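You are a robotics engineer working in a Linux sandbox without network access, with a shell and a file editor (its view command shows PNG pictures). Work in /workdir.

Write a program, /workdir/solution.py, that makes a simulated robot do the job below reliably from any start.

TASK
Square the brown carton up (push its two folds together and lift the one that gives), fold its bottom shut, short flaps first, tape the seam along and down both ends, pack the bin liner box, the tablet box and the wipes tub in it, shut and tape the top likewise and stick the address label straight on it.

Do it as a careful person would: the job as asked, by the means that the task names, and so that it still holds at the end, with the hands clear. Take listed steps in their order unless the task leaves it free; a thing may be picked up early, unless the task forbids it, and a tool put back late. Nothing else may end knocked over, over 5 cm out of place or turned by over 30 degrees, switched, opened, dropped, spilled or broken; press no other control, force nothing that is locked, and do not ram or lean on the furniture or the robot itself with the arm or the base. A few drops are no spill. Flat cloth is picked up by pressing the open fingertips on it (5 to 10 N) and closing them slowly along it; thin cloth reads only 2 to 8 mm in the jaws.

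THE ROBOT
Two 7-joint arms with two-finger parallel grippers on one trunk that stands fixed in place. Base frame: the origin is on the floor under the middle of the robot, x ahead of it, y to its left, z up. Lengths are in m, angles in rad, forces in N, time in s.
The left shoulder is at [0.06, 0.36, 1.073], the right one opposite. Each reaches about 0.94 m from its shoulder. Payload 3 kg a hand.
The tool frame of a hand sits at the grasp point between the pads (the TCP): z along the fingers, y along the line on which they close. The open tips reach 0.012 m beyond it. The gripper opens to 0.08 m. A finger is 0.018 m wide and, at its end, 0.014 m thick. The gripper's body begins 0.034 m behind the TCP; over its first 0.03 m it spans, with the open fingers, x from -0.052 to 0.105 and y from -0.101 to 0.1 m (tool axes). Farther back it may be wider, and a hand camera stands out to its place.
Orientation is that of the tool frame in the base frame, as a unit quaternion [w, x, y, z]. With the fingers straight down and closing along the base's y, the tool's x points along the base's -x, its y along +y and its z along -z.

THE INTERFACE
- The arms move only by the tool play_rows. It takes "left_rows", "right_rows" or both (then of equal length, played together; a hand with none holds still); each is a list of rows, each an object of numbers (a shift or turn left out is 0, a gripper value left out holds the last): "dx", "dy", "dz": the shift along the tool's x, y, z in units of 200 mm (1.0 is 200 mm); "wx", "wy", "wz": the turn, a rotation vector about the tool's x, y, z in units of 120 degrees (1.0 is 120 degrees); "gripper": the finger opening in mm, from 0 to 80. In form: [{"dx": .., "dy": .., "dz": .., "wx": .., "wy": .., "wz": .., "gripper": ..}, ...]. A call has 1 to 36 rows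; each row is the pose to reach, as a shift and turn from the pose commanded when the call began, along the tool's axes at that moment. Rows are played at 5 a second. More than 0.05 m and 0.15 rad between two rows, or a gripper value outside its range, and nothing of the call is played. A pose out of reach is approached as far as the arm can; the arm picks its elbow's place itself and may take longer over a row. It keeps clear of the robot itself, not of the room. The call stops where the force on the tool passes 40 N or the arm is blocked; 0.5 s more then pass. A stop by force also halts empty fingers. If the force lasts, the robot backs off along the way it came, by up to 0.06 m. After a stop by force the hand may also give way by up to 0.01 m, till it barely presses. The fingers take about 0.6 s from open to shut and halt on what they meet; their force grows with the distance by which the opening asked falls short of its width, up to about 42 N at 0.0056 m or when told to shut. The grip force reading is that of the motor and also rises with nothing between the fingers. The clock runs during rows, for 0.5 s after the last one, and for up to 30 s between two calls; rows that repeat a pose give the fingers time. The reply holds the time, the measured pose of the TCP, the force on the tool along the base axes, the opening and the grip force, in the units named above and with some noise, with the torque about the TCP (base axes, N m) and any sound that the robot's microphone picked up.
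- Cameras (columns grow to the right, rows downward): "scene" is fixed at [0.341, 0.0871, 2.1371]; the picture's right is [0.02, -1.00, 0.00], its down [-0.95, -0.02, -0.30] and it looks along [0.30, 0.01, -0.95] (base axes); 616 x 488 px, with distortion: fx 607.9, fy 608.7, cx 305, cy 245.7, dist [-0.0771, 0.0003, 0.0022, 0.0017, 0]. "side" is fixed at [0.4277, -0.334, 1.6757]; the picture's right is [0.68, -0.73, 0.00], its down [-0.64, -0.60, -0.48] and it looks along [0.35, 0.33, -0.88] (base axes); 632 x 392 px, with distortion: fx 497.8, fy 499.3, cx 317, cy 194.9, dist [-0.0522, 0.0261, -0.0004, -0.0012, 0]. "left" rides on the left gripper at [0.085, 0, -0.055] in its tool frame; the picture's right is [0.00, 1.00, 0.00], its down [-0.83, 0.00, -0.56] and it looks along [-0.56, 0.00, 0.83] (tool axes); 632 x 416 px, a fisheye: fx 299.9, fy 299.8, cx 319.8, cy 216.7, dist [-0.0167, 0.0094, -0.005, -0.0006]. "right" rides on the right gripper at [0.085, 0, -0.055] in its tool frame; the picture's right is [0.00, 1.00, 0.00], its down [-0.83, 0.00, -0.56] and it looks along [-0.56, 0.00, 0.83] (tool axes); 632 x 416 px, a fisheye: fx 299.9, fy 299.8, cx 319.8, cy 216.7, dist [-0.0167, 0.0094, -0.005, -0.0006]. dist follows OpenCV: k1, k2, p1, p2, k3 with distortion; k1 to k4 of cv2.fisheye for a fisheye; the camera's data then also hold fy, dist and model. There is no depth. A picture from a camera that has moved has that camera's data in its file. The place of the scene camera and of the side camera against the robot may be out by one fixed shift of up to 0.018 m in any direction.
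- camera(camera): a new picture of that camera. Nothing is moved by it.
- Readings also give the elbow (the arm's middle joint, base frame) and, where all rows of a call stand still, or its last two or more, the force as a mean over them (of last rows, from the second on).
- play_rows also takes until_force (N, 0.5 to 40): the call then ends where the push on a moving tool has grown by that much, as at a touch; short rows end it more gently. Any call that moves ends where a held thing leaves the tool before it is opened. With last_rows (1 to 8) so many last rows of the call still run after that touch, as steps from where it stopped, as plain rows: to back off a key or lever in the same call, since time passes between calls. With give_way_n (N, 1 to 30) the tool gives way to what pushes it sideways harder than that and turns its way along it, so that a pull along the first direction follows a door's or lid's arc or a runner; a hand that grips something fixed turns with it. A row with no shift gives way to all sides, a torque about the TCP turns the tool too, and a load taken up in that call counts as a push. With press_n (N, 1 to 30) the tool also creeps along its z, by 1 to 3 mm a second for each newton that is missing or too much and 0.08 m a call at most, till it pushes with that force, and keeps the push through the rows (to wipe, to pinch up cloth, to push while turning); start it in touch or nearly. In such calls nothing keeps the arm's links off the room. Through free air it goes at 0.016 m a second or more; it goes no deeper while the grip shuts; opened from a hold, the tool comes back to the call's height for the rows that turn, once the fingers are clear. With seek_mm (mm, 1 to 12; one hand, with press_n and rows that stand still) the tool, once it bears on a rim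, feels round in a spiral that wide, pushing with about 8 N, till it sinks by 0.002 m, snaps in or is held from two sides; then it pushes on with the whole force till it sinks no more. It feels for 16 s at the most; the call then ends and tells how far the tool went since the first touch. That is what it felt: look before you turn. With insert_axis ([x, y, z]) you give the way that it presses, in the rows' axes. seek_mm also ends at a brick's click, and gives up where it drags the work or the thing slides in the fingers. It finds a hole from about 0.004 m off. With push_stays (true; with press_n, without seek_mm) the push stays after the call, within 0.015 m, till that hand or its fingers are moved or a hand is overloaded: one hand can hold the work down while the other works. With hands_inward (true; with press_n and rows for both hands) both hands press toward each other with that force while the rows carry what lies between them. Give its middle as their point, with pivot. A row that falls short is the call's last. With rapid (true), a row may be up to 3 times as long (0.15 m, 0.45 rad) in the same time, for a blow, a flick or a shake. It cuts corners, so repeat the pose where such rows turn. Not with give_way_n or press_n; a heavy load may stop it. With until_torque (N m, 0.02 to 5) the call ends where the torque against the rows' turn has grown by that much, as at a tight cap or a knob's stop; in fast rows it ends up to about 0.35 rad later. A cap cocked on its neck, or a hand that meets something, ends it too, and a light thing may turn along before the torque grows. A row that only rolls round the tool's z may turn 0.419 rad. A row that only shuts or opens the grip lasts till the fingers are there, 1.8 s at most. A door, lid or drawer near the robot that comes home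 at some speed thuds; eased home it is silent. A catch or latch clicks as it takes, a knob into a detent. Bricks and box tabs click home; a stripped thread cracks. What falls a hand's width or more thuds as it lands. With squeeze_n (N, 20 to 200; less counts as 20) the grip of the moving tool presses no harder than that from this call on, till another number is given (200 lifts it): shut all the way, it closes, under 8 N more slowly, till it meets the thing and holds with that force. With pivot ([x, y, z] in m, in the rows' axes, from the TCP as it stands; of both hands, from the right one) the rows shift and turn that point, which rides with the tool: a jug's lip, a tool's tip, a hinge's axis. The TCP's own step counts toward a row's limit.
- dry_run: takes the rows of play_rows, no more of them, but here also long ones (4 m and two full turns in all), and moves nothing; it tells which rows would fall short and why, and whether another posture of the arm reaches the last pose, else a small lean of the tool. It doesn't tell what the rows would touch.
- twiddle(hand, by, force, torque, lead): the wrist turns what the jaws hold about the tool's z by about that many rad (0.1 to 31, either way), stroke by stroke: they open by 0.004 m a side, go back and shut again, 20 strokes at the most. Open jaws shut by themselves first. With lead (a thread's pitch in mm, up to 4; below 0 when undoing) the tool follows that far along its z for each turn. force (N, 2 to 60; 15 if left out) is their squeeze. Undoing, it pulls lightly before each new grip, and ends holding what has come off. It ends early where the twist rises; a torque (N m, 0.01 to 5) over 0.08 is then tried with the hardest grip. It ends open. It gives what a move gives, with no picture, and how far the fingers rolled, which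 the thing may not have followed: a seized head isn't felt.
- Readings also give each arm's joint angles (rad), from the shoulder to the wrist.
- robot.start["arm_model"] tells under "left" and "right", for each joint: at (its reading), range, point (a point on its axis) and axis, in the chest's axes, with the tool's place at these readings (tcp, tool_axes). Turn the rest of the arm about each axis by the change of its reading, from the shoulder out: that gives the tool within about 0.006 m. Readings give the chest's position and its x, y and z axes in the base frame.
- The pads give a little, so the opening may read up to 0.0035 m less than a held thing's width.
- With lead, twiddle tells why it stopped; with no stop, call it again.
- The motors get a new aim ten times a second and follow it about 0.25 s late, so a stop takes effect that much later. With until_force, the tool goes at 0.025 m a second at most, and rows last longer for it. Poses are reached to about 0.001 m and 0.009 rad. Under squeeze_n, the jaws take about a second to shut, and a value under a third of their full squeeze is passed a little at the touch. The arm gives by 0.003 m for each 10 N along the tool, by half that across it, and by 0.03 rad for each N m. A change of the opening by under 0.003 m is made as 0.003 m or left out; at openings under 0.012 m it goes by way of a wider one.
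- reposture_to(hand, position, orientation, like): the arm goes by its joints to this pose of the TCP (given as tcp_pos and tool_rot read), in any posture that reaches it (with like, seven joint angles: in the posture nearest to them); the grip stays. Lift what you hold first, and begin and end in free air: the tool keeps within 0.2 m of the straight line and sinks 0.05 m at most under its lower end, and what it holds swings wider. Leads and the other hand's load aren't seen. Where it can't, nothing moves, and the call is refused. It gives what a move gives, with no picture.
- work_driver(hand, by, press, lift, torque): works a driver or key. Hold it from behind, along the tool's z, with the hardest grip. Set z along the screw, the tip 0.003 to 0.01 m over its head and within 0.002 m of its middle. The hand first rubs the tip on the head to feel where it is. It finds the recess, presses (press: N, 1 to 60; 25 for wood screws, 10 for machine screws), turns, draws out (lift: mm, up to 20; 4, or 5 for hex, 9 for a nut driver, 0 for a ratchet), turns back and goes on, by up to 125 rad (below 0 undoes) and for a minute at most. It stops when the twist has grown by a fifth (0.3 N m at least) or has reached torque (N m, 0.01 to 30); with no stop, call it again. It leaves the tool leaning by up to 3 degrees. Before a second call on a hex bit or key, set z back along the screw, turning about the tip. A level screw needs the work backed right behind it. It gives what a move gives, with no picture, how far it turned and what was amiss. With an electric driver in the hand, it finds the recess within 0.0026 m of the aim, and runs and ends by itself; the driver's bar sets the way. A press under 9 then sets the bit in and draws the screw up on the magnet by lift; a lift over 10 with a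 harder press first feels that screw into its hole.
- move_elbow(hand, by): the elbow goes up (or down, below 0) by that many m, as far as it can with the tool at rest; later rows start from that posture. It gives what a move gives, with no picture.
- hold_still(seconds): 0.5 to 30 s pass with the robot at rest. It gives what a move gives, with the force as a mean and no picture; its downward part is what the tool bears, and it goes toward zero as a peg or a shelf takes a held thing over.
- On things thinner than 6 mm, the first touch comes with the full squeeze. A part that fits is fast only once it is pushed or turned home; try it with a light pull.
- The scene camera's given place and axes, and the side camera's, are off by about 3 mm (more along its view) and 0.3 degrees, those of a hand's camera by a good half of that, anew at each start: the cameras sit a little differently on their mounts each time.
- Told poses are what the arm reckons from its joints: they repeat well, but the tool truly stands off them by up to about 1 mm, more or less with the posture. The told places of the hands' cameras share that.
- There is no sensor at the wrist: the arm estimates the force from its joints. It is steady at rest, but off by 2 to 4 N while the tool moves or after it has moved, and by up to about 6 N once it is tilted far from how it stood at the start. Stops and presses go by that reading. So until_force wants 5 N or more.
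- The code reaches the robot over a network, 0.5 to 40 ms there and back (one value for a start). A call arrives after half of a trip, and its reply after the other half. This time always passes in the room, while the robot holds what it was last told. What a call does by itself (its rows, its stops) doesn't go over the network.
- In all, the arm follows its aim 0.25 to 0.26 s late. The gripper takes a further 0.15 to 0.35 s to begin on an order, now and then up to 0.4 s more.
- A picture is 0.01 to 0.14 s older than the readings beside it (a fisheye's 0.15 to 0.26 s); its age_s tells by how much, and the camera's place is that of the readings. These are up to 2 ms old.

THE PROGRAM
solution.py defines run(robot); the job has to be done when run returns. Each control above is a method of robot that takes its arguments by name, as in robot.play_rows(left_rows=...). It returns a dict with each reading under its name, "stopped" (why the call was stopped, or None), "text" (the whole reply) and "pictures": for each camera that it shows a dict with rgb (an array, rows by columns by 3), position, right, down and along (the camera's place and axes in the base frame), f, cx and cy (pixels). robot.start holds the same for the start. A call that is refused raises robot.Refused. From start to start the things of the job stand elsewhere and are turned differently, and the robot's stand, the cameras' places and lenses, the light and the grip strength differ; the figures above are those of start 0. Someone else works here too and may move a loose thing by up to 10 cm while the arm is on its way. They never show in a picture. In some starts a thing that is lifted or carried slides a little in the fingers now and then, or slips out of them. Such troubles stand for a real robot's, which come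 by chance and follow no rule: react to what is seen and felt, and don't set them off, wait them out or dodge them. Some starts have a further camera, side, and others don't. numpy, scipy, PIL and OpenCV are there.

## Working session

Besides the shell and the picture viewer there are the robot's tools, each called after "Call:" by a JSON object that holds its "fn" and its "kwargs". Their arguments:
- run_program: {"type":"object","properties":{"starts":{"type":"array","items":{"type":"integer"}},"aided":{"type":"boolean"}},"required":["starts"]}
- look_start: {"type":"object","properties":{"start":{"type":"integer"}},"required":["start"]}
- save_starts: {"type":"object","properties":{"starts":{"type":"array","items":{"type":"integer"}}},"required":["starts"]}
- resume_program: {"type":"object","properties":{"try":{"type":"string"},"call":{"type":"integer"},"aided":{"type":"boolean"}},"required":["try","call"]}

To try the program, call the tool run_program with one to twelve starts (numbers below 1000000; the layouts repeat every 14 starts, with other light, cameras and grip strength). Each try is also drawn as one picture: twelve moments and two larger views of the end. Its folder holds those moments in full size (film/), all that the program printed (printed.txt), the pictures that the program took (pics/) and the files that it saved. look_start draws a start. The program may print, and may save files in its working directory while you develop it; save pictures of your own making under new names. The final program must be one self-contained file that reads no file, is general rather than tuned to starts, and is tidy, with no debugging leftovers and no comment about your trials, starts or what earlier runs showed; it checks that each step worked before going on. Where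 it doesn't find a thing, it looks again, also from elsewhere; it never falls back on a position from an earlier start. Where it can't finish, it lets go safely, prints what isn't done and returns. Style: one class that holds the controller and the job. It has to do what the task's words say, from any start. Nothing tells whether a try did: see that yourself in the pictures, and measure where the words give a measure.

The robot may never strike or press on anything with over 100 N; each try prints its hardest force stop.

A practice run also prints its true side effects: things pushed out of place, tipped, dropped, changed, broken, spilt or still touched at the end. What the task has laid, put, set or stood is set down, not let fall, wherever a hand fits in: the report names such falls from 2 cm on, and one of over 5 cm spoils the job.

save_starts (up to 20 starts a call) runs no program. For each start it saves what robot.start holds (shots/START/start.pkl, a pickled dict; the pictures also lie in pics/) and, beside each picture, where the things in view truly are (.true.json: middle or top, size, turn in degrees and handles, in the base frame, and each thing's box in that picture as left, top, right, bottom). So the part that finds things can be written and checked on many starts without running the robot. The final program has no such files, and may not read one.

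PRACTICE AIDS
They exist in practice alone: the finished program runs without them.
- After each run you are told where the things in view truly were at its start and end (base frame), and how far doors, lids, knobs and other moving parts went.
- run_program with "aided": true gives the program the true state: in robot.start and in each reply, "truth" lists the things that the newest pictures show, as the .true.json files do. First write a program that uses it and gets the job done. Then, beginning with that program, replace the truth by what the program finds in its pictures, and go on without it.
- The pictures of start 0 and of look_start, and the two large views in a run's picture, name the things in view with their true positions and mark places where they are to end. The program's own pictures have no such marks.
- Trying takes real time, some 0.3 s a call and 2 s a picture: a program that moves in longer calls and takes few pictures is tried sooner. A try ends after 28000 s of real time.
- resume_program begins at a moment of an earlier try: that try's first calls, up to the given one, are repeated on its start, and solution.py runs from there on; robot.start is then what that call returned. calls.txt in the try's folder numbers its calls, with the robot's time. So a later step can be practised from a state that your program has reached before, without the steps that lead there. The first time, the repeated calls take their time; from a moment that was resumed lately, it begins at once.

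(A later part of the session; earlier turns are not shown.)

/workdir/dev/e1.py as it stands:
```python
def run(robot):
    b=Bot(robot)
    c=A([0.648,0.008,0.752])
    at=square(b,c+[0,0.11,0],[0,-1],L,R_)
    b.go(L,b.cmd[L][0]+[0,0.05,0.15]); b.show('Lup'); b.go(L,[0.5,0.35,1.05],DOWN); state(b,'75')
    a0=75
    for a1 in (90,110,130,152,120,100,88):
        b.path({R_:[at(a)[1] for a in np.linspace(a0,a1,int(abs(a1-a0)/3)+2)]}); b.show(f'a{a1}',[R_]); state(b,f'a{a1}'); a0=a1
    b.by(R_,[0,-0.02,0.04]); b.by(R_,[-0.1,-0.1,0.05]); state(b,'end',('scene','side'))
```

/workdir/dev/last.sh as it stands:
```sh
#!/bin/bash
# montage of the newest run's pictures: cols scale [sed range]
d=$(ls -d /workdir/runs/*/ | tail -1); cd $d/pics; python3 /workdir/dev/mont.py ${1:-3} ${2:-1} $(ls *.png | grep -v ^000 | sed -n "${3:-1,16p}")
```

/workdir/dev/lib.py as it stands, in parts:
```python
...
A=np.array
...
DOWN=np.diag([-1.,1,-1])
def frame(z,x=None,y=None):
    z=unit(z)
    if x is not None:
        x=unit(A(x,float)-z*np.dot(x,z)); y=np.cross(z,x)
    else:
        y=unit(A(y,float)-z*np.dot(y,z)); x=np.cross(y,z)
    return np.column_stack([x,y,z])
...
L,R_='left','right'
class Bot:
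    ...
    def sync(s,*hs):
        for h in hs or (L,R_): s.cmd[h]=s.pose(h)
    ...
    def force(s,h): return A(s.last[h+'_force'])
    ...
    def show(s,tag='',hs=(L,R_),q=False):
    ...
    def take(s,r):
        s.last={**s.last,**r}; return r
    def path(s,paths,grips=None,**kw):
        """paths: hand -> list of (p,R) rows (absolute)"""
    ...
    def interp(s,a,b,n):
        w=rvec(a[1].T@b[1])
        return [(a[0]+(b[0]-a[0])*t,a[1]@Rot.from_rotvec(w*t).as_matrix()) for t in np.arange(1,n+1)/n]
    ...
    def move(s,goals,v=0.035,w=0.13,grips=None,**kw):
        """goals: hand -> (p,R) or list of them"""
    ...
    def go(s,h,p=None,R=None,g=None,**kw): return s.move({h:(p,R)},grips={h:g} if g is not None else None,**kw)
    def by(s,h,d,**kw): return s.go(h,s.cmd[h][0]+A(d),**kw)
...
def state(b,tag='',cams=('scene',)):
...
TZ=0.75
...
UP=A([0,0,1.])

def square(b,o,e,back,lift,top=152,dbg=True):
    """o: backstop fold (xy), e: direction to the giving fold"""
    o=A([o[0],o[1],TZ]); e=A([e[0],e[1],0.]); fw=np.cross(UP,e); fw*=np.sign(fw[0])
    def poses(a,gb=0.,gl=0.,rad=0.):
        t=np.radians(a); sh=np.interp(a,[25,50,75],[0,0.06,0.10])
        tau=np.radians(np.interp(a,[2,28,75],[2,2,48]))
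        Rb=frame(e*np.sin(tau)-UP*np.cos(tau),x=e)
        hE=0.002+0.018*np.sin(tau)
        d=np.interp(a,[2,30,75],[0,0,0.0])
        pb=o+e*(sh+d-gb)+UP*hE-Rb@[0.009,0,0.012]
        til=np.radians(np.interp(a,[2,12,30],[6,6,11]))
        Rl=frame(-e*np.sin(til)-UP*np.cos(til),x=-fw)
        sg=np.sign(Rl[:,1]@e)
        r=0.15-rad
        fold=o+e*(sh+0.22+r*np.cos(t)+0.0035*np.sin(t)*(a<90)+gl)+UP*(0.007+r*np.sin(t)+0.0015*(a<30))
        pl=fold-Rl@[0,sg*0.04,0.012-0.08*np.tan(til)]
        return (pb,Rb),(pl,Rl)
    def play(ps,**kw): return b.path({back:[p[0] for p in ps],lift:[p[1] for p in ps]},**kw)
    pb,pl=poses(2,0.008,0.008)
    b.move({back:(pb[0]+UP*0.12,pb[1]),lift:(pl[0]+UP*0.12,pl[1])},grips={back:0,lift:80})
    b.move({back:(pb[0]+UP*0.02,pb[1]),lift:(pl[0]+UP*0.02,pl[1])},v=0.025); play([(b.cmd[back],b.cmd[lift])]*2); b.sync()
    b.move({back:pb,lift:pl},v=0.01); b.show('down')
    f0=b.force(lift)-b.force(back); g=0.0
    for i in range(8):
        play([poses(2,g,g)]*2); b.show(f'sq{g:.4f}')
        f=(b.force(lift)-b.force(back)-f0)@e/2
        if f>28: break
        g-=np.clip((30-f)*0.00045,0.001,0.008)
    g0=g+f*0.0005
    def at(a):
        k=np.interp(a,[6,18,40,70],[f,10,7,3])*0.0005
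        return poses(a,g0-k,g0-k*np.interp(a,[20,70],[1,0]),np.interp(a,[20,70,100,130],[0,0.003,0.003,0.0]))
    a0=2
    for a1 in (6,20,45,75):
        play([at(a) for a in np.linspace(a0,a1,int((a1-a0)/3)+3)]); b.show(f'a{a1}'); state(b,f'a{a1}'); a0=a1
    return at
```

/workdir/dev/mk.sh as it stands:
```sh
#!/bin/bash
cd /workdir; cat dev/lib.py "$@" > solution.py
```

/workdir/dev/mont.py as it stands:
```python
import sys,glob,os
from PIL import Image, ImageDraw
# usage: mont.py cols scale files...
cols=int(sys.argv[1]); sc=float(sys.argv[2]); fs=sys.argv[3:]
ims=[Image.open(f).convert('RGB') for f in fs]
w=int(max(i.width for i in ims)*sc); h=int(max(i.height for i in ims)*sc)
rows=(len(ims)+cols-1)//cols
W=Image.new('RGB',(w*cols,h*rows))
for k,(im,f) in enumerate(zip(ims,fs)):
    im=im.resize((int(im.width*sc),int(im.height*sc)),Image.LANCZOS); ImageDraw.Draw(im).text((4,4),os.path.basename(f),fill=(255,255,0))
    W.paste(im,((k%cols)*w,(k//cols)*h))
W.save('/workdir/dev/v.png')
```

```bash
cd /workdir; python3 - <<'E'
s=open('dev/lib.py').read()
a=s.index("        til=np.radians(np.interp(a,[2,12,30]"); z=s.index("        return (pb,Rb),(pl,Rl)")
s=s[:a]+'''        lam=np.radians(np.interp(a,[6,25],[18,26])); psi=np.radians(28)
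        zt=fw*np.sin(lam)-UP*np.cos(lam); gg=-fw*np.cos(lam)-UP*np.sin(lam)
        xt=gg*np.cos(psi)-e*np.sin(psi); yt=e*np.cos(psi)+gg*np.sin(psi)
        Rl=frame(zt,x=xt)
        r=0.15-rad
        fold=o+e*(sh+0.22+r*np.cos(t)+0.0035*np.sin(t)*(a<90)+gl)+UP*(0.007+r*np.sin(t)+np.interp(a,[15,40],[0.003,0]))
        drop=0.08*np.sin(psi)*np.sin(lam)
        pl=fold-UP*drop-(xt*0.009+yt*0.04+zt*0.012)
'''+s[z:]
s=s.replace("grips={back:0,lift:80}","grips={back:40,lift:80}")
s=s.replace("state(b,f'a{a1}'); a0=a1\n    return at","T=state(b,f'a{a1}'); a0=a1\n        if T.get('brown carton left wall',{}).get('now',9)<2.5: raise SystemExit\n    return at")
open('dev/lib.py','w').write(s)
E
dev/mk.sh dev/e1.py
```

```text
(no output)
```

Call:
{"fn": "resume_program", "kwargs": {"try": "014_start0", "call": 8, "aided": true}}

```text
start 0: the program ran to its end; ended at 54 s after 37 calls; force stops 0; side effects: none; picture: runs/017_start0/film.png
truly, at the start (base frame, m): brown carton middle [0.74, 0.025, 0.752], turned -90.0 degrees; bin liner box middle [0.708, 0.396, 0.772], turned 97.0 degrees; brown carton inside top [0.695, 0.025, 0.828], turned -90.0 degrees; tablet box middle [0.768, 0.261, 0.775], turned -127.0 degrees; wipes tub middle [0.607, 0.333, 0.785], turned 42.0 degrees; address label middle [0.875, 0.31, 0.825], turned -90.0 degrees; brown carton back bottom flap middle [0.651, -0.125, 0.761], turned to 0.0 degrees (shut 90.0, open 0.0); brown carton front bottom flap middle [0.651, 0.025, 0.752], turned to 0.0 degrees (shut 90.0, open 0.0); brown carton left bottom flap middle [0.655, 0.06, 0.758], turned to 0.0 degrees (shut 90.0, open 0.0)
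truly, at the end (base frame, m): brown carton middle [0.647, 0.001, 0.752], turned -90.0 degrees; bin liner box middle [0.708, 0.396, 0.772], turned 97.0 degrees; brown carton inside top [0.603, 0.001, 0.829], turned -90.0 degrees; tablet box middle [0.768, 0.261, 0.775], turned -127.0 degrees; wipes tub middle [0.607, 0.333, 0.785], turned 42.0 degrees; address label middle [0.875, 0.31, 0.825], turned -90.0 degrees; brown carton back bottom flap middle [0.56, -0.141, 0.806], turned to 0.1 degrees (shut 90.0, open 0.0); brown carton right bottom flap middle [0.564, -0.181, 0.777], turned to -0.0 degrees (shut 90.0, open 0.0); brown carton back wall middle [0.649, -0.14, 0.806], turned to 160.3 degrees (shut 90.0, open 0.0); brown carton right wall middle [0.649, -0.18, 0.777], turned to 19.7 degrees (shut 90.0, open 0.0); brown carton right top flap middle [0.734, -0.179, 0.777], turned to -0.1 degrees (shut 90.0, open 0.0); brown carton back top flap middle [0.737, -0.139, 0.806], turned to 0.1 degrees (shut 90.0, open 0.0); red tape gun middle [0.749, -0.386, 0.779], turned 10.0 degrees; brown carton front bottom flap middle [0.559, 0.0, 0.752], turned to -0.0 degrees (shut 90.0, open 0.0); brown carton left bottom flap middle [0.562, 0.04, 0.781], turned to 0.2 degrees (shut 90.0, open 0.0); brown carton left wall middle [0.647, 0.041, 0.781], turned to 19.7 degrees (shut 90.0, open 0.0)
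truly, parts that move: brown carton back bottom flap turns from 90 (shut) to 0 (open) degrees: 0 at the start, 0 to 0.1 on the way, 0.1 at the end; brown carton front bottom flap turns from 90 (shut) to 0 (open) degrees: 0 at the start, 0 to 0.1 on the way, -0 at the end; brown carton left bottom flap turns from 90 (shut) to 0 (open) degrees: 0 at the start, 0 to 0.2 on the way, 0.2 at the end; brown carton back wall turns from 90 (shut) to 0 (open) degrees: 178 at the start, 102.7 to 178 on the way, 160.3 at the end; brown carton left wall turns from 90 (shut) to 0 (open) degrees: 2 at the start, 2 to 77.3 on the way, 19.7 at the end; brown carton back top flap turns from 90 (shut) to 0 (open) degrees: 0 at the start, 0 to 0.1 on the way, 0.1 at the end; brown carton left top flap turns from 90 (shut) to 0 (open) degrees: 0 at the start, 0 to 0.2 on the way, 0.2 at the end; brown carton front top flap turns from 90 (shut) to 0 (open) degrees: 0 at the start, 0 to 0.8 on the way, 0.8 at the end
down t=18 |l [648 135 764] e[-0.1 -0.4 -0.4] F[-1.2 -0.9 1.1] w40.1 |r [669 -229 773] e[-0.3 0.0 -0.0] F[-0.3 -1.3 0.9] w80.0
sq0.0000 t=19 |l [648 128 764] e[0.2 0.2 -0.3] F[-2.1 0.9 0.5] w40.1 |r [669 -221 774] e[-0.6 -0.4 0.3] F[-1.3 -0.8 -0.2] w80.0
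sq-0.0080 t=20 |l [649 127 764] e[1.2 7.7 -0.1] F[-1.7 16.2 1.5] w40.1 |r [670 -220 773] e[-0.2 -7.2 -0.3] F[-0.8 -15.4 0.8] w80.0
sq-0.0145 t=21 |l [650 127 764] e[1.9 14.0 -0.2] F[-2.5 27.2 3.4] w40.1 |r [671 -220 773] e[0.9 -13.4 -0.4] F[-1.5 -26.5 2.2] w80.2
sq-0.0160 t=22 |l [650 127 764] e[2.2 15.3 -0.2] F[-2.1 29.2 3.6] w40.1 |r [670 -220 773] e[0.7 -15.0 -0.4] F[-1.0 -29.1 0.8] w80.2
a6 t=23 |l [650 127 764] e[2.2 15.2 -0.2] F[-1.8 29.3 3.2] w40.1 |r [670 -220 783] e[0.7 -15.0 -0.7] F[-0.3 -28.6 1.2] w80.2
   lW=5.9 bW=174.1 
a20 t=25 |l [649 128 764] e[1.1 6.5 -0.2] F[-0.7 11.9 1.1] w40.1 |r [668 -213 818] e[0.4 -6.4 0.7] F[-0.1 -12.7 1.4] w80.0
   lW=18.8 bW=161.3 
a45 t=28 |l [649 85 765] e[1.4 7.3 -1.0] F[-0.9 14.4 -1.0] w39.9 |r [668 -229 871] e[1.0 -5.3 3.4] F[-2.5 -11.0 6.6] w80.0
   front [0.65, -0.037, 0.754] -90.0 t1 lW=43.1 bW=136.9 
a75 t=31 |l [649 34 765] e[1.3 4.5 -1.3] F[0.3 8.4 -2.2] w40.1 |r [668 -212 910] e[0.8 -1.5 5.4] F[-0.9 -5.3 9.7] w80.0
   front [0.649, -0.09, 0.757] -90.0 t3 lW=77.3 bW=102.7 
Lup t=33 |l [648 79 916] e[-0.5 -0.6 -0.9] F[-0.2 -0.1 -0.6] w40.1 |r [666 -211 905] e[-0.3 -0.1 -0.2] F[-0.7 -0.1 -0.2] w80.0
   lW=24.9 bW=155.1 fT=0.8 
a90 t=38 |r [667 -170 910] e[-0.2 -0.2 -0.3] F[-1.1 0.6 0.5] w80.0
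   lW=24.9 bW=155.1 fT=0.8 
a110 t=40 |r [666 -119 902] e[-1.0 -0.1 -0.0] F[-1.3 0.5 0.2] w80.0
   lW=24.9 bW=155.1 fT=0.8 
a130 t=42 |r [666 -73 879] e[-0.8 -0.2 0.7] F[-1.3 -0.4 0.1] w80.0
   lW=24.9 bW=155.1 fT=0.8 
a152 t=44 |r [665 -36 834] e[-1.4 1.0 0.3] F[-1.4 0.4 1.5] w80.0
   lW=19.7 bW=160.3 fT=0.8 
a120 t=48 |r [666 -95 892] e[-0.8 0.2 0.2] F[-1.1 1.1 0.8] w80.0
   lW=19.7 bW=160.3 fT=0.8 
a100 t=50 |r [667 -144 908] e[-0.2 0.1 0.4] F[-1.2 1.5 -0.7] w80.0
   lW=19.7 bW=160.3 fT=0.8 
a88 t=51 |r [667 -178 911] e[-0.2 0.0 0.7] F[-0.2 0.8 0.5] w80.0
   lW=19.7 bW=160.3 fT=0.8 
   lW=19.7 bW=160.3 fT=0.8
```

```bash
cd /workdir; cut -c1-200 runs/012_start0/printed.txt | head -30; cat runs/017_start0/calls.txt | tr '\n' ';'; dev/last.sh 2 1 3,5
```

```text
76 t=26.8 l p=[0.6689 0.1146 0.7706] err=[ 0.1  0.7 -0.2] F=[-1.4  7.4  6.3] T=[ 0.17 -0.04 -0.07] w=0.0000 q=[0.02 0.82 0.27 1.78 1.04 0.67 0.89] st=None
76 t=26.8 r p=[ 0.6694 -0.1645  0.9083] err=[0.5    1.8394 4.5172] F=[-3.9 -8.4 23. ] T=[ 0.23 -0.08  0.19] w=0.0000 q=[ 0.28  0.45 -0.04  1.92  0.54  0.75  1.43] st=None
   >> stops so far: 1, the hardest at 40 N
Lup t=29.2 l p=[0.6686 0.1565 0.9676] err=[-0.2 -4.4 -3.2] F=[-0.6 -0.8 -0.1] T=[ 0.22  0.   -0.1 ] w=0.0000 q=[-0.04  0.39  0.22  1.92  0.91  0.93  1.13] st=None
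Lup t=29.2 r p=[ 0.6699 -0.1641  0.9083] err=[1.     2.2394 4.5172] F=[-2.1 -7.1 23.1] T=[ 0.26 -0.09  0.17] w=0.0002 q=[ 0.28  0.45 -0.04  1.92  0.54  0.75  1.43] st=None
   >> stops so far: 1, the hardest at 40 N
76: front [0.669, -0.01, 0.752] yaw -90.0 tilt 0 in [0.624, -0.01, 0.828] -90.0 lW=77.9 bW=102.1 rB=-0.0 fB=0.1 bB=0.0 lT=0.0 rT=-0.0 fT=0.2 bT=0.0 
a90 t=33.1 r p=[ 0.6698 -0.1253  0.9125] err=[0.9    4.7511 4.2616] F=[-0.3 -1.9 22. ] T=[ 0.29 -0.27  0.03] w=0.0000 q=[ 0.33  0.47 -0.02  1.88  0.53  0.74  1.5 ] st=None
   >> stops so far: 1, the hardest at 40 N
a90: front [0.669, -0.01, 0.752] yaw -90.0 tilt 0 in [0.624, -0.01, 0.828] -90.0 lW=92.6 bW=87.4 lB=0.0 rB=-0.0 fB=0.1 bB=0.0 lT=0.0 rT=-0.0 fT=0.2 bT=0.0 
a120 t=36.1 r p=[ 0.6661 -0.0502  0.8791] err=[-2.8     4.8511 -9.0423] F=[ 0.1 -1.7  0.7] T=[ 0.16 -0.24 -0.09] w=0.0000 q=[0.42 0.58 0.   1.78 0.52 0.69 1.61] st=None
   >> stops so far: 1, the hardest at 40 N
a120: front [0.666, -0.007, 0.752] yaw -90.0 tilt 0 in [0.622, -0.007, 0.828] -90.0 lW=125.5 rW=125.5 bW=54.5 lB=0.0 rB=-0.0 fB=0.1 bB=0.0 rT=-0.0 fT=0.2 bT=0.0 
a90 t=39.0 r p=[ 0.6672 -0.1251  0.8992] err=[-1.7     4.9511 -9.0384] F=[-1.1 -0.6 -1. ] T=[-0.02 -0.15  0.03] w=0.0000 q=[ 0.33  0.48 -0.02  1.88  0.53  0.73  1.5 ] st=None
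   >> stops so far: 1, the hardest at 40 N
a90: front [0.666, 0.012, 0.752] yaw -90.0 tilt 0 in [0.622, 0.012, 0.828] -90.0 lW=85.5 bW=94.5 lB=0.0 rB=-0.0 fB=0.1 bB=0.0 lT=0.0 rT=-0.0 fT=0.2 bT=0.0 
a60 t=42.0 r p=[ 0.6675 -0.2001  0.8787] err=[-1.4     4.9511 -9.4423] F=[-0.8  0.  -0.5] T=[ 0.1  -0.21 -0.05] w=0.0000 q=[ 0.24  0.48 -0.04  1.95  0.56  0.73  1.35] st=None
   >> stops so far: 1, the hardest at 40 N
a60: front [0.666, 0.012, 0.752] yaw -90.0 tilt 0 in [0.622, 0.012, 0.828] -90.0 lW=64.0 bW=116.0 rB=-0.0 fB=0.1 bB=0.0 lT=0.0 rT=-0.0 fT=0.2 bT=0.0 
a40 t=44.2 r p=[ 0.6674 -0.2399  0.845 ] err=[-1.5     5.0578 -9.6566] F=[-0.5  0.  -0.3] T=[ 0.02 -0.08  0.07] w=0.0000 q=[ 0.18  0.53 -0.04  1.96  0.6   0.7   1.25] st=None
   >> stops so far: 1, the hardest at 40 N
a40: front [0.666, 0.012, 0.752] yaw -90.0 tilt 0 in [0.622, 0.012, 0.828] -90.0 lW=64.0 rW=64.0 bW=116.0 rB=-0.0 fB=0.1 bB=0.0 rT=-0.0 fT=0.2 bT=0.0 
a90 t=48.3 r p=[ 0.6665 -0.1247  0.8986] err=[-2.4     5.3511 -9.6384] F=[-1.  -0.3 -0.3] T=[ 0.01 -0.19  0.1 ] w=0.0000 q=[ 0.33  0.48 -0.02  1.89  0.53  0.73  1.5 ] st=None
   >> stops so far: 1, the hardest at 40 N
a90: front [0.666, 0.052, 0.752] yaw -90.0 tilt 0 in [0.621, 0.052, 0.828] -90.0 lW=70.0 bW=110.0 lB=0.0 rB=-0.0 fB=0.1 bB=0.0 lT=0.0 rT=-0.0 fT=0.2 bT=0.0 
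a150 t=53.3 r p=[0.6665 0.0053 0.8274] err=[-2.4     5.4473 -5.8384] F=[-1.6 -2.7  5.5] T=[ 0.31 -0.19  0.17] w=0.0000 q=[0.48 0.74 0.03 1.67 0.52 0.62 1.66] st=None
   >> stops so far: 1, the hardest at 40 N
a150: front [0.665, 0.132, 0.752] yaw -95.0 tilt 0 in [0.62, 0.136, 0.828] -95.0 lW=90.1 bW=89.9 lB=0.0 rB=-0.0 fB=0.1 bB=0.0 lT=1.5 rT=-0.0 fT=0.2 bT=0.0 
a120 t=56.2 r p=[ 0.6667 -0.0497  0.8786] err=[-2.2     5.3511 -9.5423] F=[-0.6  0.4  0.4] T=[ 0.05 -0.13  0.1 ] w=0.0000 q=[0.42 0.59 0.01 1.78 0.51 0.69 1.61] st=None
   >> stops so far: 1, the hardest at 40 N
1 3.0 s play_rows;2 4.3 s play_rows;3 5.7 s play_rows;4 7.6 s play_rows;5 8.7 s play_rows;6 8.7 s camera;7 12.0 s play_rows;8 13.3 s play_rows;9 14.8 s play_rows;10 16.1 s play_rows;11 17.1 s play_rows;12 18.1 s play_rows;13 19.0 s play_rows;14 19.9 s play_rows;15 20.9 s play_rows;16 21.8 s play_rows;17 23.1 s play_rows;18 23.1 s camera;19 25.1 s play_rows;20 25.1 s camera;21 27.9 s play_rows;22 27.9 s camera;23 31.0 s play_rows;24 31.0 s camera;25 32.6 s play_rows;26 35.9 s play_rows;27 35.9 s camera;28 37.9 s play_rows;29 37.9 s camera;30 40.0 s play_rows;31 40.0 s camera;32 42.2 s play_rows;33 42.2 s camera;34 44.5 s play_rows;35 44.5 s camera;36 47.5 s play_rows;37 47.5 s camera;38 49.6 s play_rows;39 49.7 s camera;40 51.4 s play_rows;41 51.4 s camera;42 52.4 s play_rows;43 53.9 s play_rows;44 53.9 s camera;45 53.9 s camera;sed: -e expression #1, char 3: missing command
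Traceback (most recent call last):
  File "/workdir/dev/mont.py", line 6, in <module>
    w=int(max(i.width for i in ims)*sc); h=int(max(i.height for i in ims)*sc)
          ~~~^^^^^^^^^^^^^^^^^^^^^^
ValueError: max() iterable argument is empty
```

View /workdir/dev/v.png

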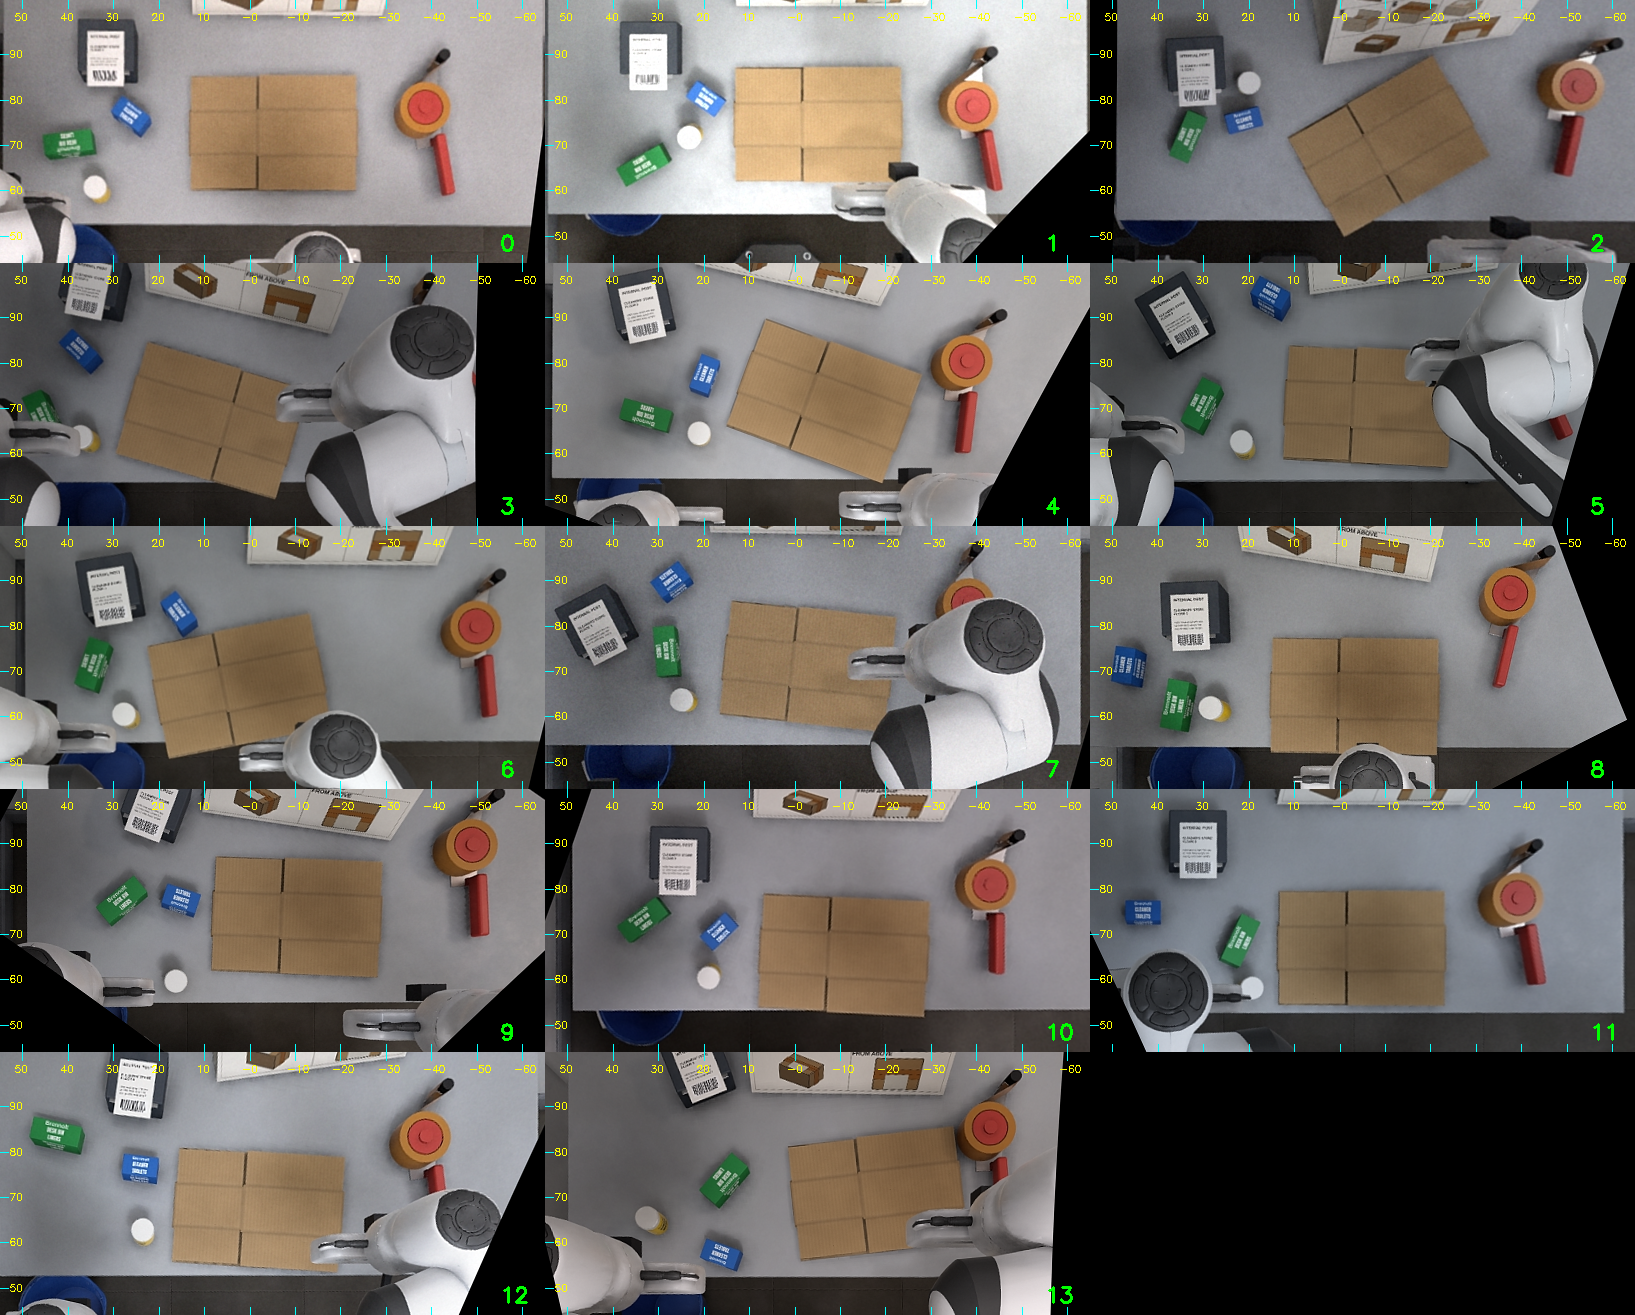

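```bash
cd /workdir; sed -i 's/sed -n "${3:-1,16p}"/sed -n "${3:-1,16}p"/' dev/last.sh; python3 - <<'E'
s=open('dev/lib.py').read()
s=s.replace("k=np.interp(a,[6,18,40,70],[f,10,7,3])*0.0005","k=np.interp(a,[6,18,30,70],[f,9,1,-2])*0.0005")
s=s.replace("return poses(a,g0-k,g0-k*np.interp(a,[20,70],[1,0]),np.interp(a,[20,70,100,130],[0,0.003,0.003,0.0]))","return poses(a,g0-k,g0-k+np.interp(a,[30,70],[0,-0.001]),np.interp(a,[55,76,100,125],[0,0.008,0.007,0.001]))")
s=s.replace("for a1 in (6,20,45,75):","for a1 in (6,45,78):").replace("[2,28,75],[2,2,48]","[2,24,70],[2,2,48]")
open('dev/lib.py','w').write(s)
E
cat > dev/e1.py <<'E'
def run(robot):
    b=Bot(robot)
    c=A([0.648,0.008,0.752])
    at=square(b,c+[0,0.11,0],[0,-1],L,R_)
    b.go(L,b.cmd[L][0]+[0,0.025,0.003],v=0.005); b.show('Lout'); state(b)
    b.go(L,b.cmd[L][0]+[0,0.05,0.15]); b.go(L,[0.5,0.35,1.05],DOWN)
    a0=78
    for a1 in (100,130,152,120,100,85):
        b.path({R_:[at(a)[1] for a in np.linspace(a0,a1,int(abs(a1-a0)/3)+2)]}); b.show(f'a{a1}',[R_]); state(b,f'a{a1}'); a0=a1
    b.by(R_,[0,-0.02,0.04]); b.by(R_,[-0.1,-0.1,0.05]); state(b,'end',('scene','side'))
E
dev/mk.sh dev/e1.py
```

```text
(no output)
```

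Call:
{"fn": "resume_program", "kwargs": {"try": "014_start0", "call": 8, "aided": true}}

```text
start 0: the program ran to its end; ended at 54 s after 34 calls; force stops 0; side effects: none; picture: runs/018_start0/film.png
truly, at the start (base frame, m): brown carton middle [0.74, 0.025, 0.752], turned -90.0 degrees; bin liner box middle [0.708, 0.396, 0.772], turned 97.0 degrees; brown carton inside top [0.695, 0.025, 0.828], turned -90.0 degrees; tablet box middle [0.768, 0.261, 0.775], turned -127.0 degrees; wipes tub middle [0.607, 0.333, 0.785], turned 42.0 degrees; address label middle [0.875, 0.31, 0.825], turned -90.0 degrees; brown carton back bottom flap middle [0.651, -0.125, 0.761], turned to 0.0 degrees (shut 90.0, open 0.0); brown carton front bottom flap middle [0.651, 0.025, 0.752], turned to 0.0 degrees (shut 90.0, open 0.0); brown carton left bottom flap middle [0.655, 0.06, 0.758], turned to 0.0 degrees (shut 90.0, open 0.0)
truly, at the end (base frame, m): brown carton middle [0.647, -0.037, 0.752], turned -90.0 degrees; bin liner box middle [0.708, 0.396, 0.772], turned 97.0 degrees; brown carton inside top [0.603, -0.036, 0.828], turned -90.0 degrees; tablet box middle [0.768, 0.261, 0.775], turned -127.0 degrees; wipes tub middle [0.607, 0.333, 0.785], turned 42.0 degrees; address label middle [0.875, 0.31, 0.825], turned -90.0 degrees; brown carton back bottom flap middle [0.557, -0.177, 0.806], turned to 0.0 degrees (shut 90.0, open 0.0); brown carton right bottom flap middle [0.561, -0.217, 0.777], turned to -0.0 degrees (shut 90.0, open 0.0); brown carton back wall middle [0.646, -0.178, 0.806], turned to 160.3 degrees (shut 90.0, open 0.0); brown carton back top flap middle [0.735, -0.179, 0.806], turned to 0.0 degrees (shut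 90.0, open 0.0); brown carton right top flap middle [0.731, -0.219, 0.777], turned to 0.0 degrees (shut 90.0, open 0.0); red tape gun middle [0.749, -0.386, 0.779], turned 10.0 degrees; brown carton front bottom flap middle [0.559, -0.036, 0.752], turned to 0.1 degrees (shut 90.0, open 0.0); brown carton left bottom flap middle [0.563, 0.004, 0.781], turned to 0.2 degrees (shut 90.0, open 0.0); brown carton left wall middle [0.648, 0.003, 0.781], turned to 19.7 degrees (shut 90.0, open 0.0); brown carton front top flap middle [0.736, -0.038, 0.752], turned to 1.0 degrees (shut 90.0, open 0.0)
truly, parts that move: brown carton back bottom flap turns from 90 (shut) to 0 (open) degrees: 0 at the start, 0 to 0 on the way, 0 at the end; brown carton front bottom flap turns from 90 (shut) to 0 (open) degrees: 0 at the start, 0 to 0.1 on the way, 0.1 at the end; brown carton left bottom flap turns from 90 (shut) to 0 (open) degrees: 0 at the start, 0 to 0.2 on the way, 0.2 at the end; brown carton back wall turns from 90 (shut) to 0 (open) degrees: 178 at the start, 101.5 to 178 on the way, 160.3 at the end; brown carton left wall turns from 90 (shut) to 0 (open) degrees: 2 at the start, 2 to 78.5 on the way, 19.7 at the end; brown carton back top flap turns from 90 (shut) to 0 (open) degrees: 0 at the start, 0 to 0 on the way, 0 at the end; brown carton left top flap turns from 90 (shut) to 0 (open) degrees: 0 at the start, 0 to 0.1 on the way, 0.1 at the end; brown carton front top flap turns from 90 (shut) to 0 (open) degrees: 0 at the start, 0 to 1 on the way, 1 at the end
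down t=18 |l [648 135 764] e[-0.1 -0.4 -0.4] F[-1.2 -0.9 1.1] w40.1 |r [669 -229 773] e[-0.3 0.0 -0.0] F[-0.3 -1.3 0.9] w80.0
sq0.0000 t=19 |l [648 128 764] e[0.2 0.2 -0.3] F[-2.1 0.9 0.5] w40.1 |r [669 -221 774] e[-0.6 -0.4 0.3] F[-1.3 -0.8 -0.2] w80.0
sq-0.0080 t=20 |l [649 127 764] e[1.2 7.7 -0.1] F[-1.7 16.2 1.5] w40.1 |r [670 -220 773] e[-0.2 -7.2 -0.3] F[-0.8 -15.4 0.8] w80.0
sq-0.0145 t=21 |l [650 127 764] e[1.9 14.0 -0.2] F[-2.5 27.2 3.4] w40.1 |r [671 -220 773] e[0.9 -13.4 -0.4] F[-1.5 -26.5 2.2] w80.2
sq-0.0160 t=22 |l [650 127 764] e[2.2 15.3 -0.2] F[-2.1 29.2 3.6] w40.1 |r [670 -220 773] e[0.7 -15.0 -0.4] F[-1.0 -29.1 0.8] w80.2
a6 t=23 |l [650 127 764] e[2.2 15.2 -0.2] F[-1.8 29.3 3.2] w40.1 |r [670 -220 783] e[0.7 -15.0 -0.7] F[-0.3 -28.6 1.2] w80.2
   lW=5.9 bW=174.1 
a45 t=27 |l [649 86 766] e[1.1 4.5 -0.7] F[-1.0 9.3 -0.1] w40.1 |r [667 -230 870] e[0.5 -3.9 1.4] F[-1.8 -7.7 4.7] w80.0
   front [0.649, -0.037, 0.755] -90.0 t2 lW=42.9 bW=137.1 
a78 t=30 |l [650 39 765] e[1.9 6.6 -1.7] F[0.6 11.6 -2.7] w40.1 |r [668 -204 911] e[1.3 -1.7 9.3] F[-1.1 -6.1 17.2] w80.2
   front [0.65, -0.085, 0.757] -90.0 t3 lW=78.5 bW=101.5 
Lout t=32 |l [648 58 768] e[0.2 0.7 -1.6] F[-1.7 1.5 -4.2] w40.1 |r [668 -203 906] e[0.7 -0.9 3.9] F[-1.0 -2.9 6.5] w80.0
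   front [0.648, -0.066, 0.759] -90.0 t3 lW=71.8 bW=108.2 fT=0.6 
a100 t=39 |r [666 -145 903] e[-0.7 -0.4 -0.5] F[-1.9 -0.4 -0.1] w80.0
   lW=22.1 bW=157.9 fT=1.0 
a130 t=42 |r [666 -73 877] e[-0.8 0.2 0.1] F[-1.1 -0.5 -0.2] w80.0
   lW=22.1 bW=157.9 fT=1.0 
a152 t=44 |r [666 -38 834] e[-1.3 0.1 0.6] F[-1.1 0.2 1.6] w80.0
   lW=19.8 bW=160.2 fT=1.0 
a120 t=48 |r [666 -95 892] e[-1.0 0.1 0.7] F[-1.1 0.6 0.9] w80.0
   lW=19.7 bW=160.3 fT=1.0 
a100 t=50 |r [666 -145 904] e[-0.4 -0.4 0.5] F[-1.5 1.4 -0.7] w80.0
   lW=19.7 bW=160.3 fT=1.0 
a85 t=52 |r [666 -185 906] e[-0.5 -0.1 0.6] F[-0.4 0.6 0.7] w80.0
   lW=19.7 bW=160.3 fT=1.0 
   lW=19.7 bW=160.3 fT=1.0
```

```bash
cd /workdir; python3 - <<'E'
s=open('dev/lib.py').read()
s=s[:s.index('def square(')]
s+='''
def square(b,o,e,back,lift,top=150):
    """o: backstop fold (xy), e: direction to the giving fold"""
    o=A([o[0],o[1],TZ]); e=A([e[0],e[1],0.]); fw=np.cross(UP,e); fw*=np.sign(fw[0])
    def stop(d,tau,hE=None):
        tau=np.radians(tau); Rb=frame(e*np.sin(tau)-UP*np.cos(tau),x=e)
        if hE is None: hE=0.002+0.018*np.sin(tau)
        return o+e*d+UP*hE-Rb@[0.009,0,0.012],Rb
    def hook(a,d,rad=0.):
        t=np.radians(a); lam=np.radians(np.interp(a,[6,25],[18,26])); psi=np.radians(28)
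        zt=fw*np.sin(lam)-UP*np.cos(lam); gg=-fw*np.cos(lam)-UP*np.sin(lam)
        xt=gg*np.cos(psi)-e*np.sin(psi); yt=e*np.cos(psi)+gg*np.sin(psi)
        r=0.15-rad
        fold=o+e*(d+0.22+r*np.cos(t)+0.0035*np.sin(t)*(a<90))+UP*(0.007+r*np.sin(t)+np.interp(a,[15,40],[0.003,0]))
        return fold-UP*0.08*np.sin(psi)*np.sin(lam)-(xt*0.009+yt*0.04+zt*0.012),frame(zt,x=xt)
    def play(ps,**kw): return b.path({back:[p[0] for p in ps],lift:[p[1] for p in ps]},**kw)
    pb,pl=stop(-0.008,2),hook(2,0.008)
    b.move({back:(pb[0]+UP*0.12,pb[1]),lift:(pl[0]+UP*0.12,pl[1])},grips={back:40,lift:80})
    b.move({back:(pb[0]+UP*0.02,pb[1]),lift:(pl[0]+UP*0.02,pl[1])},v=0.025); play([(b.cmd[back],b.cmd[lift])]*2); b.sync()
    b.move({back:pb,lift:pl},v=0.01); b.show('down')
    f0=b.force(lift)-b.force(back); g=0.0
    for i in range(8):
        play([(stop(-g,2),hook(2,g))]*2)
        f=(b.force(lift)-b.force(back)-f0)@e/2
        if f>28: break
        g-=np.clip((31-f)*0.0005,0.001,0.008)
    g0=g+f*0.0005; SH=0.08
    def one(a,sh=None):
        k=np.interp(a,[6,18,30],[f,9,2])*0.0005
        if sh is None: sh=np.interp(a,[28,60],[0,SH])
        return stop(sh-g0+k,np.interp(a,[2,24,72],[2,2,46])),hook(a,sh+g0-k)
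    play([one(a) for a in (3,4.5,6)]); b.show('a6'); state(b)
    play([one(a) for a in np.r_[np.arange(8,20,2),np.arange(20,75,3)]]); b.show('a74'); state(b)
    play([one(a,SH) for a in np.arange(71,22,-4)]+[(stop(SH-0.006,2),hook(20,SH+0.002))]); state(b)
    b.move({back:[stop(SH-0.015,2),stop(SH-0.012,58,0.0238)]},v=0.01,w=0.12); b.sync(back); state(b)
    def two(a):
        t=np.radians(a); d=min(((h-0.0035)*np.cos(t)-0.0035)/np.sin(t)+k for h,k in ((0.0085,0.0095),(0.0238,0)))
        return stop(SH+d+0.001,58,0.0238),hook(a,SH,np.interp(a,[20,60,86,100,120],[0,0.001,0.009,0.008,0.001]))
    b.move({back:two(20)[0]},v=0.008); b.show('seat')
    play([two(a) for a in np.arange(20,51,3)]); b.show('b50'); state(b)
    play([two(a) for a in np.arange(53,87,3)]); b.show('b86'); state(b)
    p,R=b.cmd[back]; b.move({back:[(p-e*0.02+UP*0.005,R),(p-e*0.04+UP*0.16,R),(p-e*0.22+UP*0.25-fw*0.1,DOWN)]}); b.show('Lout'); state(b)
    b.path({lift:[two(a)[1] for a in np.arange(90,top+1,4)]}); b.show('top',[lift]); state(b)
    b.path({lift:[hook(a,SH,-0.002) for a in np.arange(top,95,-4)]}); b.show('back',[lift]); state(b)
    b.by(lift,e*0.04+UP*0.03); b.by(lift,e*0.1+UP*0.05-fw*0.1)
'''
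open('dev/lib.py','w').write(s)
E
cat > dev/e1.py <<'E'
def run(robot):
    b=Bot(robot)
    c=A([0.648,0.008,0.752])
    square(b,c+[0,0.11,0],[0,-1],L,R_)
    state(b,'end',('scene','side'))
E
dev/mk.sh dev/e1.py
```

```text
(no output)
```

Call:
{"fn": "resume_program", "kwargs": {"try": "014_start0", "call": 8, "aided": true}}

```text
start 0: the program ran to its end; ended at 53 s after 30 calls; force stops 2, the hardest at 53 N; side effects: none; picture: runs/019_start0/film.png
truly, at the start (base frame, m): brown carton middle [0.74, 0.025, 0.752], turned -90.0 degrees; bin liner box middle [0.708, 0.396, 0.772], turned 97.0 degrees; brown carton inside top [0.695, 0.025, 0.828], turned -90.0 degrees; tablet box middle [0.768, 0.261, 0.775], turned -127.0 degrees; wipes tub middle [0.607, 0.333, 0.785], turned 42.0 degrees; address label middle [0.875, 0.31, 0.825], turned -90.0 degrees; brown carton back bottom flap middle [0.651, -0.125, 0.761], turned to 0.0 degrees (shut 90.0, open 0.0); brown carton front bottom flap middle [0.651, 0.025, 0.752], turned to 0.0 degrees (shut 90.0, open 0.0); brown carton left bottom flap middle [0.655, 0.06, 0.758], turned to 0.0 degrees (shut 90.0, open 0.0)
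truly, at the end (base frame, m): brown carton middle [0.64, -0.038, 0.752], turned -94.0 degrees; bin liner box middle [0.708, 0.396, 0.772], turned 97.0 degrees; tablet box middle [0.768, 0.261, 0.775], turned -127.0 degrees; wipes tub middle [0.607, 0.333, 0.785], turned 42.0 degrees; address label middle [0.875, 0.31, 0.825], turned -90.0 degrees; brown carton back bottom flap middle [0.55, -0.053, 0.904], turned to 0.0 degrees (shut 90.0, open 0.0); brown carton right bottom flap middle [0.546, -0.154, 0.827], turned to -0.0 degrees (shut 90.0, open 0.0); brown carton back wall middle [0.639, -0.06, 0.904], turned to 98.3 degrees (shut 90.0, open 0.0); brown carton right wall middle [0.631, -0.161, 0.828], turned to 81.7 degrees (shut 90.0, open 0.0); brown carton right top flap middle [0.715, -0.166, 0.828], turned to 1.3 degrees (shut 90.0, open 0.0); brown carton back top flap middle [0.727, -0.067, 0.904], turned to -0.5 degrees (shut 90.0, open 0.0); brown carton front bottom flap middle [0.552, -0.031, 0.752], turned to 0.1 degrees (shut 90.0, open 0.0); brown carton left bottom flap middle [0.563, 0.069, 0.828], turned to 0.0 degrees (shut 90.0, open 0.0); brown carton left wall middle [0.648, 0.062, 0.828], turned to 81.7 degrees (shut 90.0, open 0.0); brown carton front top flap middle [0.729, -0.045, 0.752], turned to 0.3 degrees (shut 90.0, open 0.0); brown carton left top flap middle [0.733, 0.056, 0.828], turned to 0.0 degrees (shut 90.0, open 0.0)
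truly, parts that move: brown carton back bottom flap turns from 90 (shut) to 0 (open) degrees: 0 at the start, 0 to 0 on the way, 0 at the end; brown carton front bottom flap turns from 90 (shut) to 0 (open) degrees: 0 at the start, 0 to 0.1 on the way, 0.1 at the end; brown carton left bottom flap turns from 90 (shut) to 0 (open) degrees: 0 at the start, 0 to 0 on the way, 0 at the end; brown carton back wall turns from 90 (shut) to 0 (open) degrees: 178 at the start, 45 to 178 on the way, 98.3 at the end; brown carton left wall turns from 90 (shut) to 0 (open) degrees: 2 at the start, 2 to 135 on the way, 81.7 at the end; brown carton back top flap turns from 90 (shut) to 0 (open) degrees: 0 at the start, -0.5 to 0 on the way, -0.5 at the end; brown carton left top flap turns from 90 (shut) to 0 (open) degrees: 0 at the start, 0 to 0 on the way, 0 at the end; brown carton front top flap turns from 90 (shut) to 0 (open) degrees: 0 at the start, 0 to 0.3 on the way, 0.3 at the end
down t=18 |l [648 135 764] e[-0.1 -0.4 -0.4] F[-1.2 -0.9 1.1] w40.1 |r [669 -229 773] e[-0.3 0.0 -0.0] F[-0.3 -1.3 0.9] w80.0
a6 t=22 |l [650 126 764] e[2.2 14.8 -0.2] F[-1.5 28.7 3.3] w40.1 |r [670 -220 782] e[0.8 -14.9 -1.2] F[-0.5 -28.5 1.2] w80.2
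   lW=5.7 bW=174.3 
a74 t=28 |l [648 53 766] e[0.1 2.2 -0.7] F[0.0 5.8 -1.8] w40.1 |r [667 -195 911] e[0.1 -1.5 3.7] F[-1.8 -4.1 7.1] w80.0
   front [0.649, -0.072, 0.757] -90.0 t3 lW=77.2 bW=102.8 
   lW=20.9 bW=159.1 
   lW=20.8 bW=159.2 
seat t=35 |l [649 40 772] e[0.6 1.0 -0.6] F[-0.9 4.3 2.4] w40.1 |r [668 -295 818] e[-0.1 0.4 0.5] F[-0.2 -0.3 0.3] w80.0
b50 t=38 |l [649 43 773] e[0.8 0.6 0.5] F[-1.4 4.2 3.5] w40.1 |r [666 -251 878] e[-0.3 -1.5 0.6] F[-0.7 -2.3 1.9] w80.0
   front [0.649, -0.072, 0.752] -90.0 t0 lW=49.5 bW=130.5 
b86 t=41 |l [649 55 773] e[1.0 1.4 0.4] F[-1.4 2.5 1.3] w40.1 |r [667 -165 912] e[0.1 -0.6 7.9] F[-0.8 -3.3 14.6] w80.0
   front [0.649, -0.072, 0.752] -90.0 t0 lW=86.0 bW=94.0 rT=1.3 
Lout t=46 |l [548 274 1022] e[0.5 0.3 -0.1] F[-1.2 -0.9 0.5] w40.1 |r [666 -164 911] e[-0.3 0.7 7.7] F[-0.6 -2.0 12.7] w80.0
   front [0.649, -0.072, 0.752] -90.0 t0 lW=86.2 bW=93.8 rT=1.3 
top t=49 |r [670 -30 869] e[0.0 0.0 0.0] F[-1.6 0.8 3.7] w80.0
   >> stopped in row 16 (right hand): the force on the tool passed its limit at 51 N (the readings are from after th
   lW=135.0 bW=45.0 rT=1.3 
back t=50 |r [672 -25 869] e[0.0 0.0 0.0] F[-2.4 0.1 5.2] w80.0
   >> stopped in row 2 (right hand): the force on the tool passed its limit at 53 N (the readings are from after the
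   lW=135.0 bW=45.0 rT=1.3 
   front [0.64, -0.038, 0.752] -94.0 t0 lW=81.7 bW=98.3 rT=1.3
```

```bash
cd /workdir
cat runs/019_start0/calls.txt | tr '\n' ';'; python3 - <<'E'
s=open('dev/lib.py').read()
s=s.replace("def square(b,o,e,back,lift,top=150)","def square(b,o,e,back,lift,top=134,skip=False)")
a=s.index("    pb,pl=stop(-0.008,2)")
s=s[:a]+"    if skip: return hook\n"+s[a:]
s=s.replace("np.arange(90,top+1,4)","np.linspace(90,top,12)")
open('dev/lib.py','w').write(s)
E
cat > dev/e1.py <<'E'
def run(robot):
    b=Bot(robot)
    c=A([0.648,0.008,0.752]); SH=0.08
    hook=square(b,c+[0,0.11,0],[0,-1],L,R_,skip=True)
    b.cmd[R_]=hook(86,SH,0.009)
    b.path({R_:[hook(a,SH,np.interp(a,[86,100,120],[0.009,0.008,0.001])) for a in np.linspace(90,134,12)]}); b.show('top',[R_]); state(b)
    b.path({R_:[hook(a,SH,0.000) for a in np.linspace(130,100,10)]+[hook(100,SH+0.01*i,-0.003*i) for i in range(1,8)]}); b.show('back',[R_]); state(b)
    b.take(robot.hold_still(seconds=10)); state(b)
E
dev/mk.sh dev/e1.py
```

```text
1 3.0 s play_rows;2 4.3 s play_rows;3 5.7 s play_rows;4 7.6 s play_rows;5 8.7 s play_rows;6 8.7 s camera;7 12.0 s play_rows;8 13.3 s play_rows;9 14.8 s play_rows;10 16.1 s play_rows;11 17.1 s play_rows;12 18.1 s play_rows;13 19.0 s play_rows;14 19.9 s play_rows;15 20.9 s play_rows;16 22.0 s play_rows;17 22.0 s camera;18 27.6 s play_rows;19 27.6 s camera;20 30.9 s play_rows;21 30.9 s camera;22 33.6 s play_rows;23 33.7 s camera;24 35.0 s play_rows;25 37.7 s play_rows;26 37.7 s camera;27 40.7 s play_rows;28 40.7 s camera;29 45.5 s play_rows;30 45.5 s camera;31 49.3 s play_rows;32 49.3 s camera;33 50.2 s play_rows;34 50.3 s camera;35 51.2 s play_rows;36 52.9 s play_rows;37 52.9 s camera;38 52.9 s camera;
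```

```bash
cd /workdir; cat > dev/e1.py <<'E'
def run(robot):
    b=Bot(robot)
    c=A([0.648,0.008,0.752]); SH=0.08
    hook=square(b,c+[0,0.11,0],[0,-1],L,R_,skip=True)
    b.cmd[R_]=hook(86,SH,0.009)
    b.path({R_:[hook(a,SH,np.interp(a,[86,100,120],[0.009,0.008,0.001])) for a in np.linspace(90,134,12)]}); b.show('top',[R_]); state(b)
    b.take(robot.hold_still(seconds=25)); b.show('held',[R_]); state(b)
    b.path({R_:[hook(a,SH,0.000) for a in np.linspace(130,100,10)]+[hook(100,SH+0.01*i,-0.003*i) for i in range(1,8)]}); b.show('back',[R_]); state(b)
    b.take(robot.hold_still(seconds=10)); state(b)
    b.by(R_,[-0.1,-0.15,0.1]); state(b,'end',('scene','side'))
E
dev/mk.sh dev/e1.py
```

```text
(no output)
```

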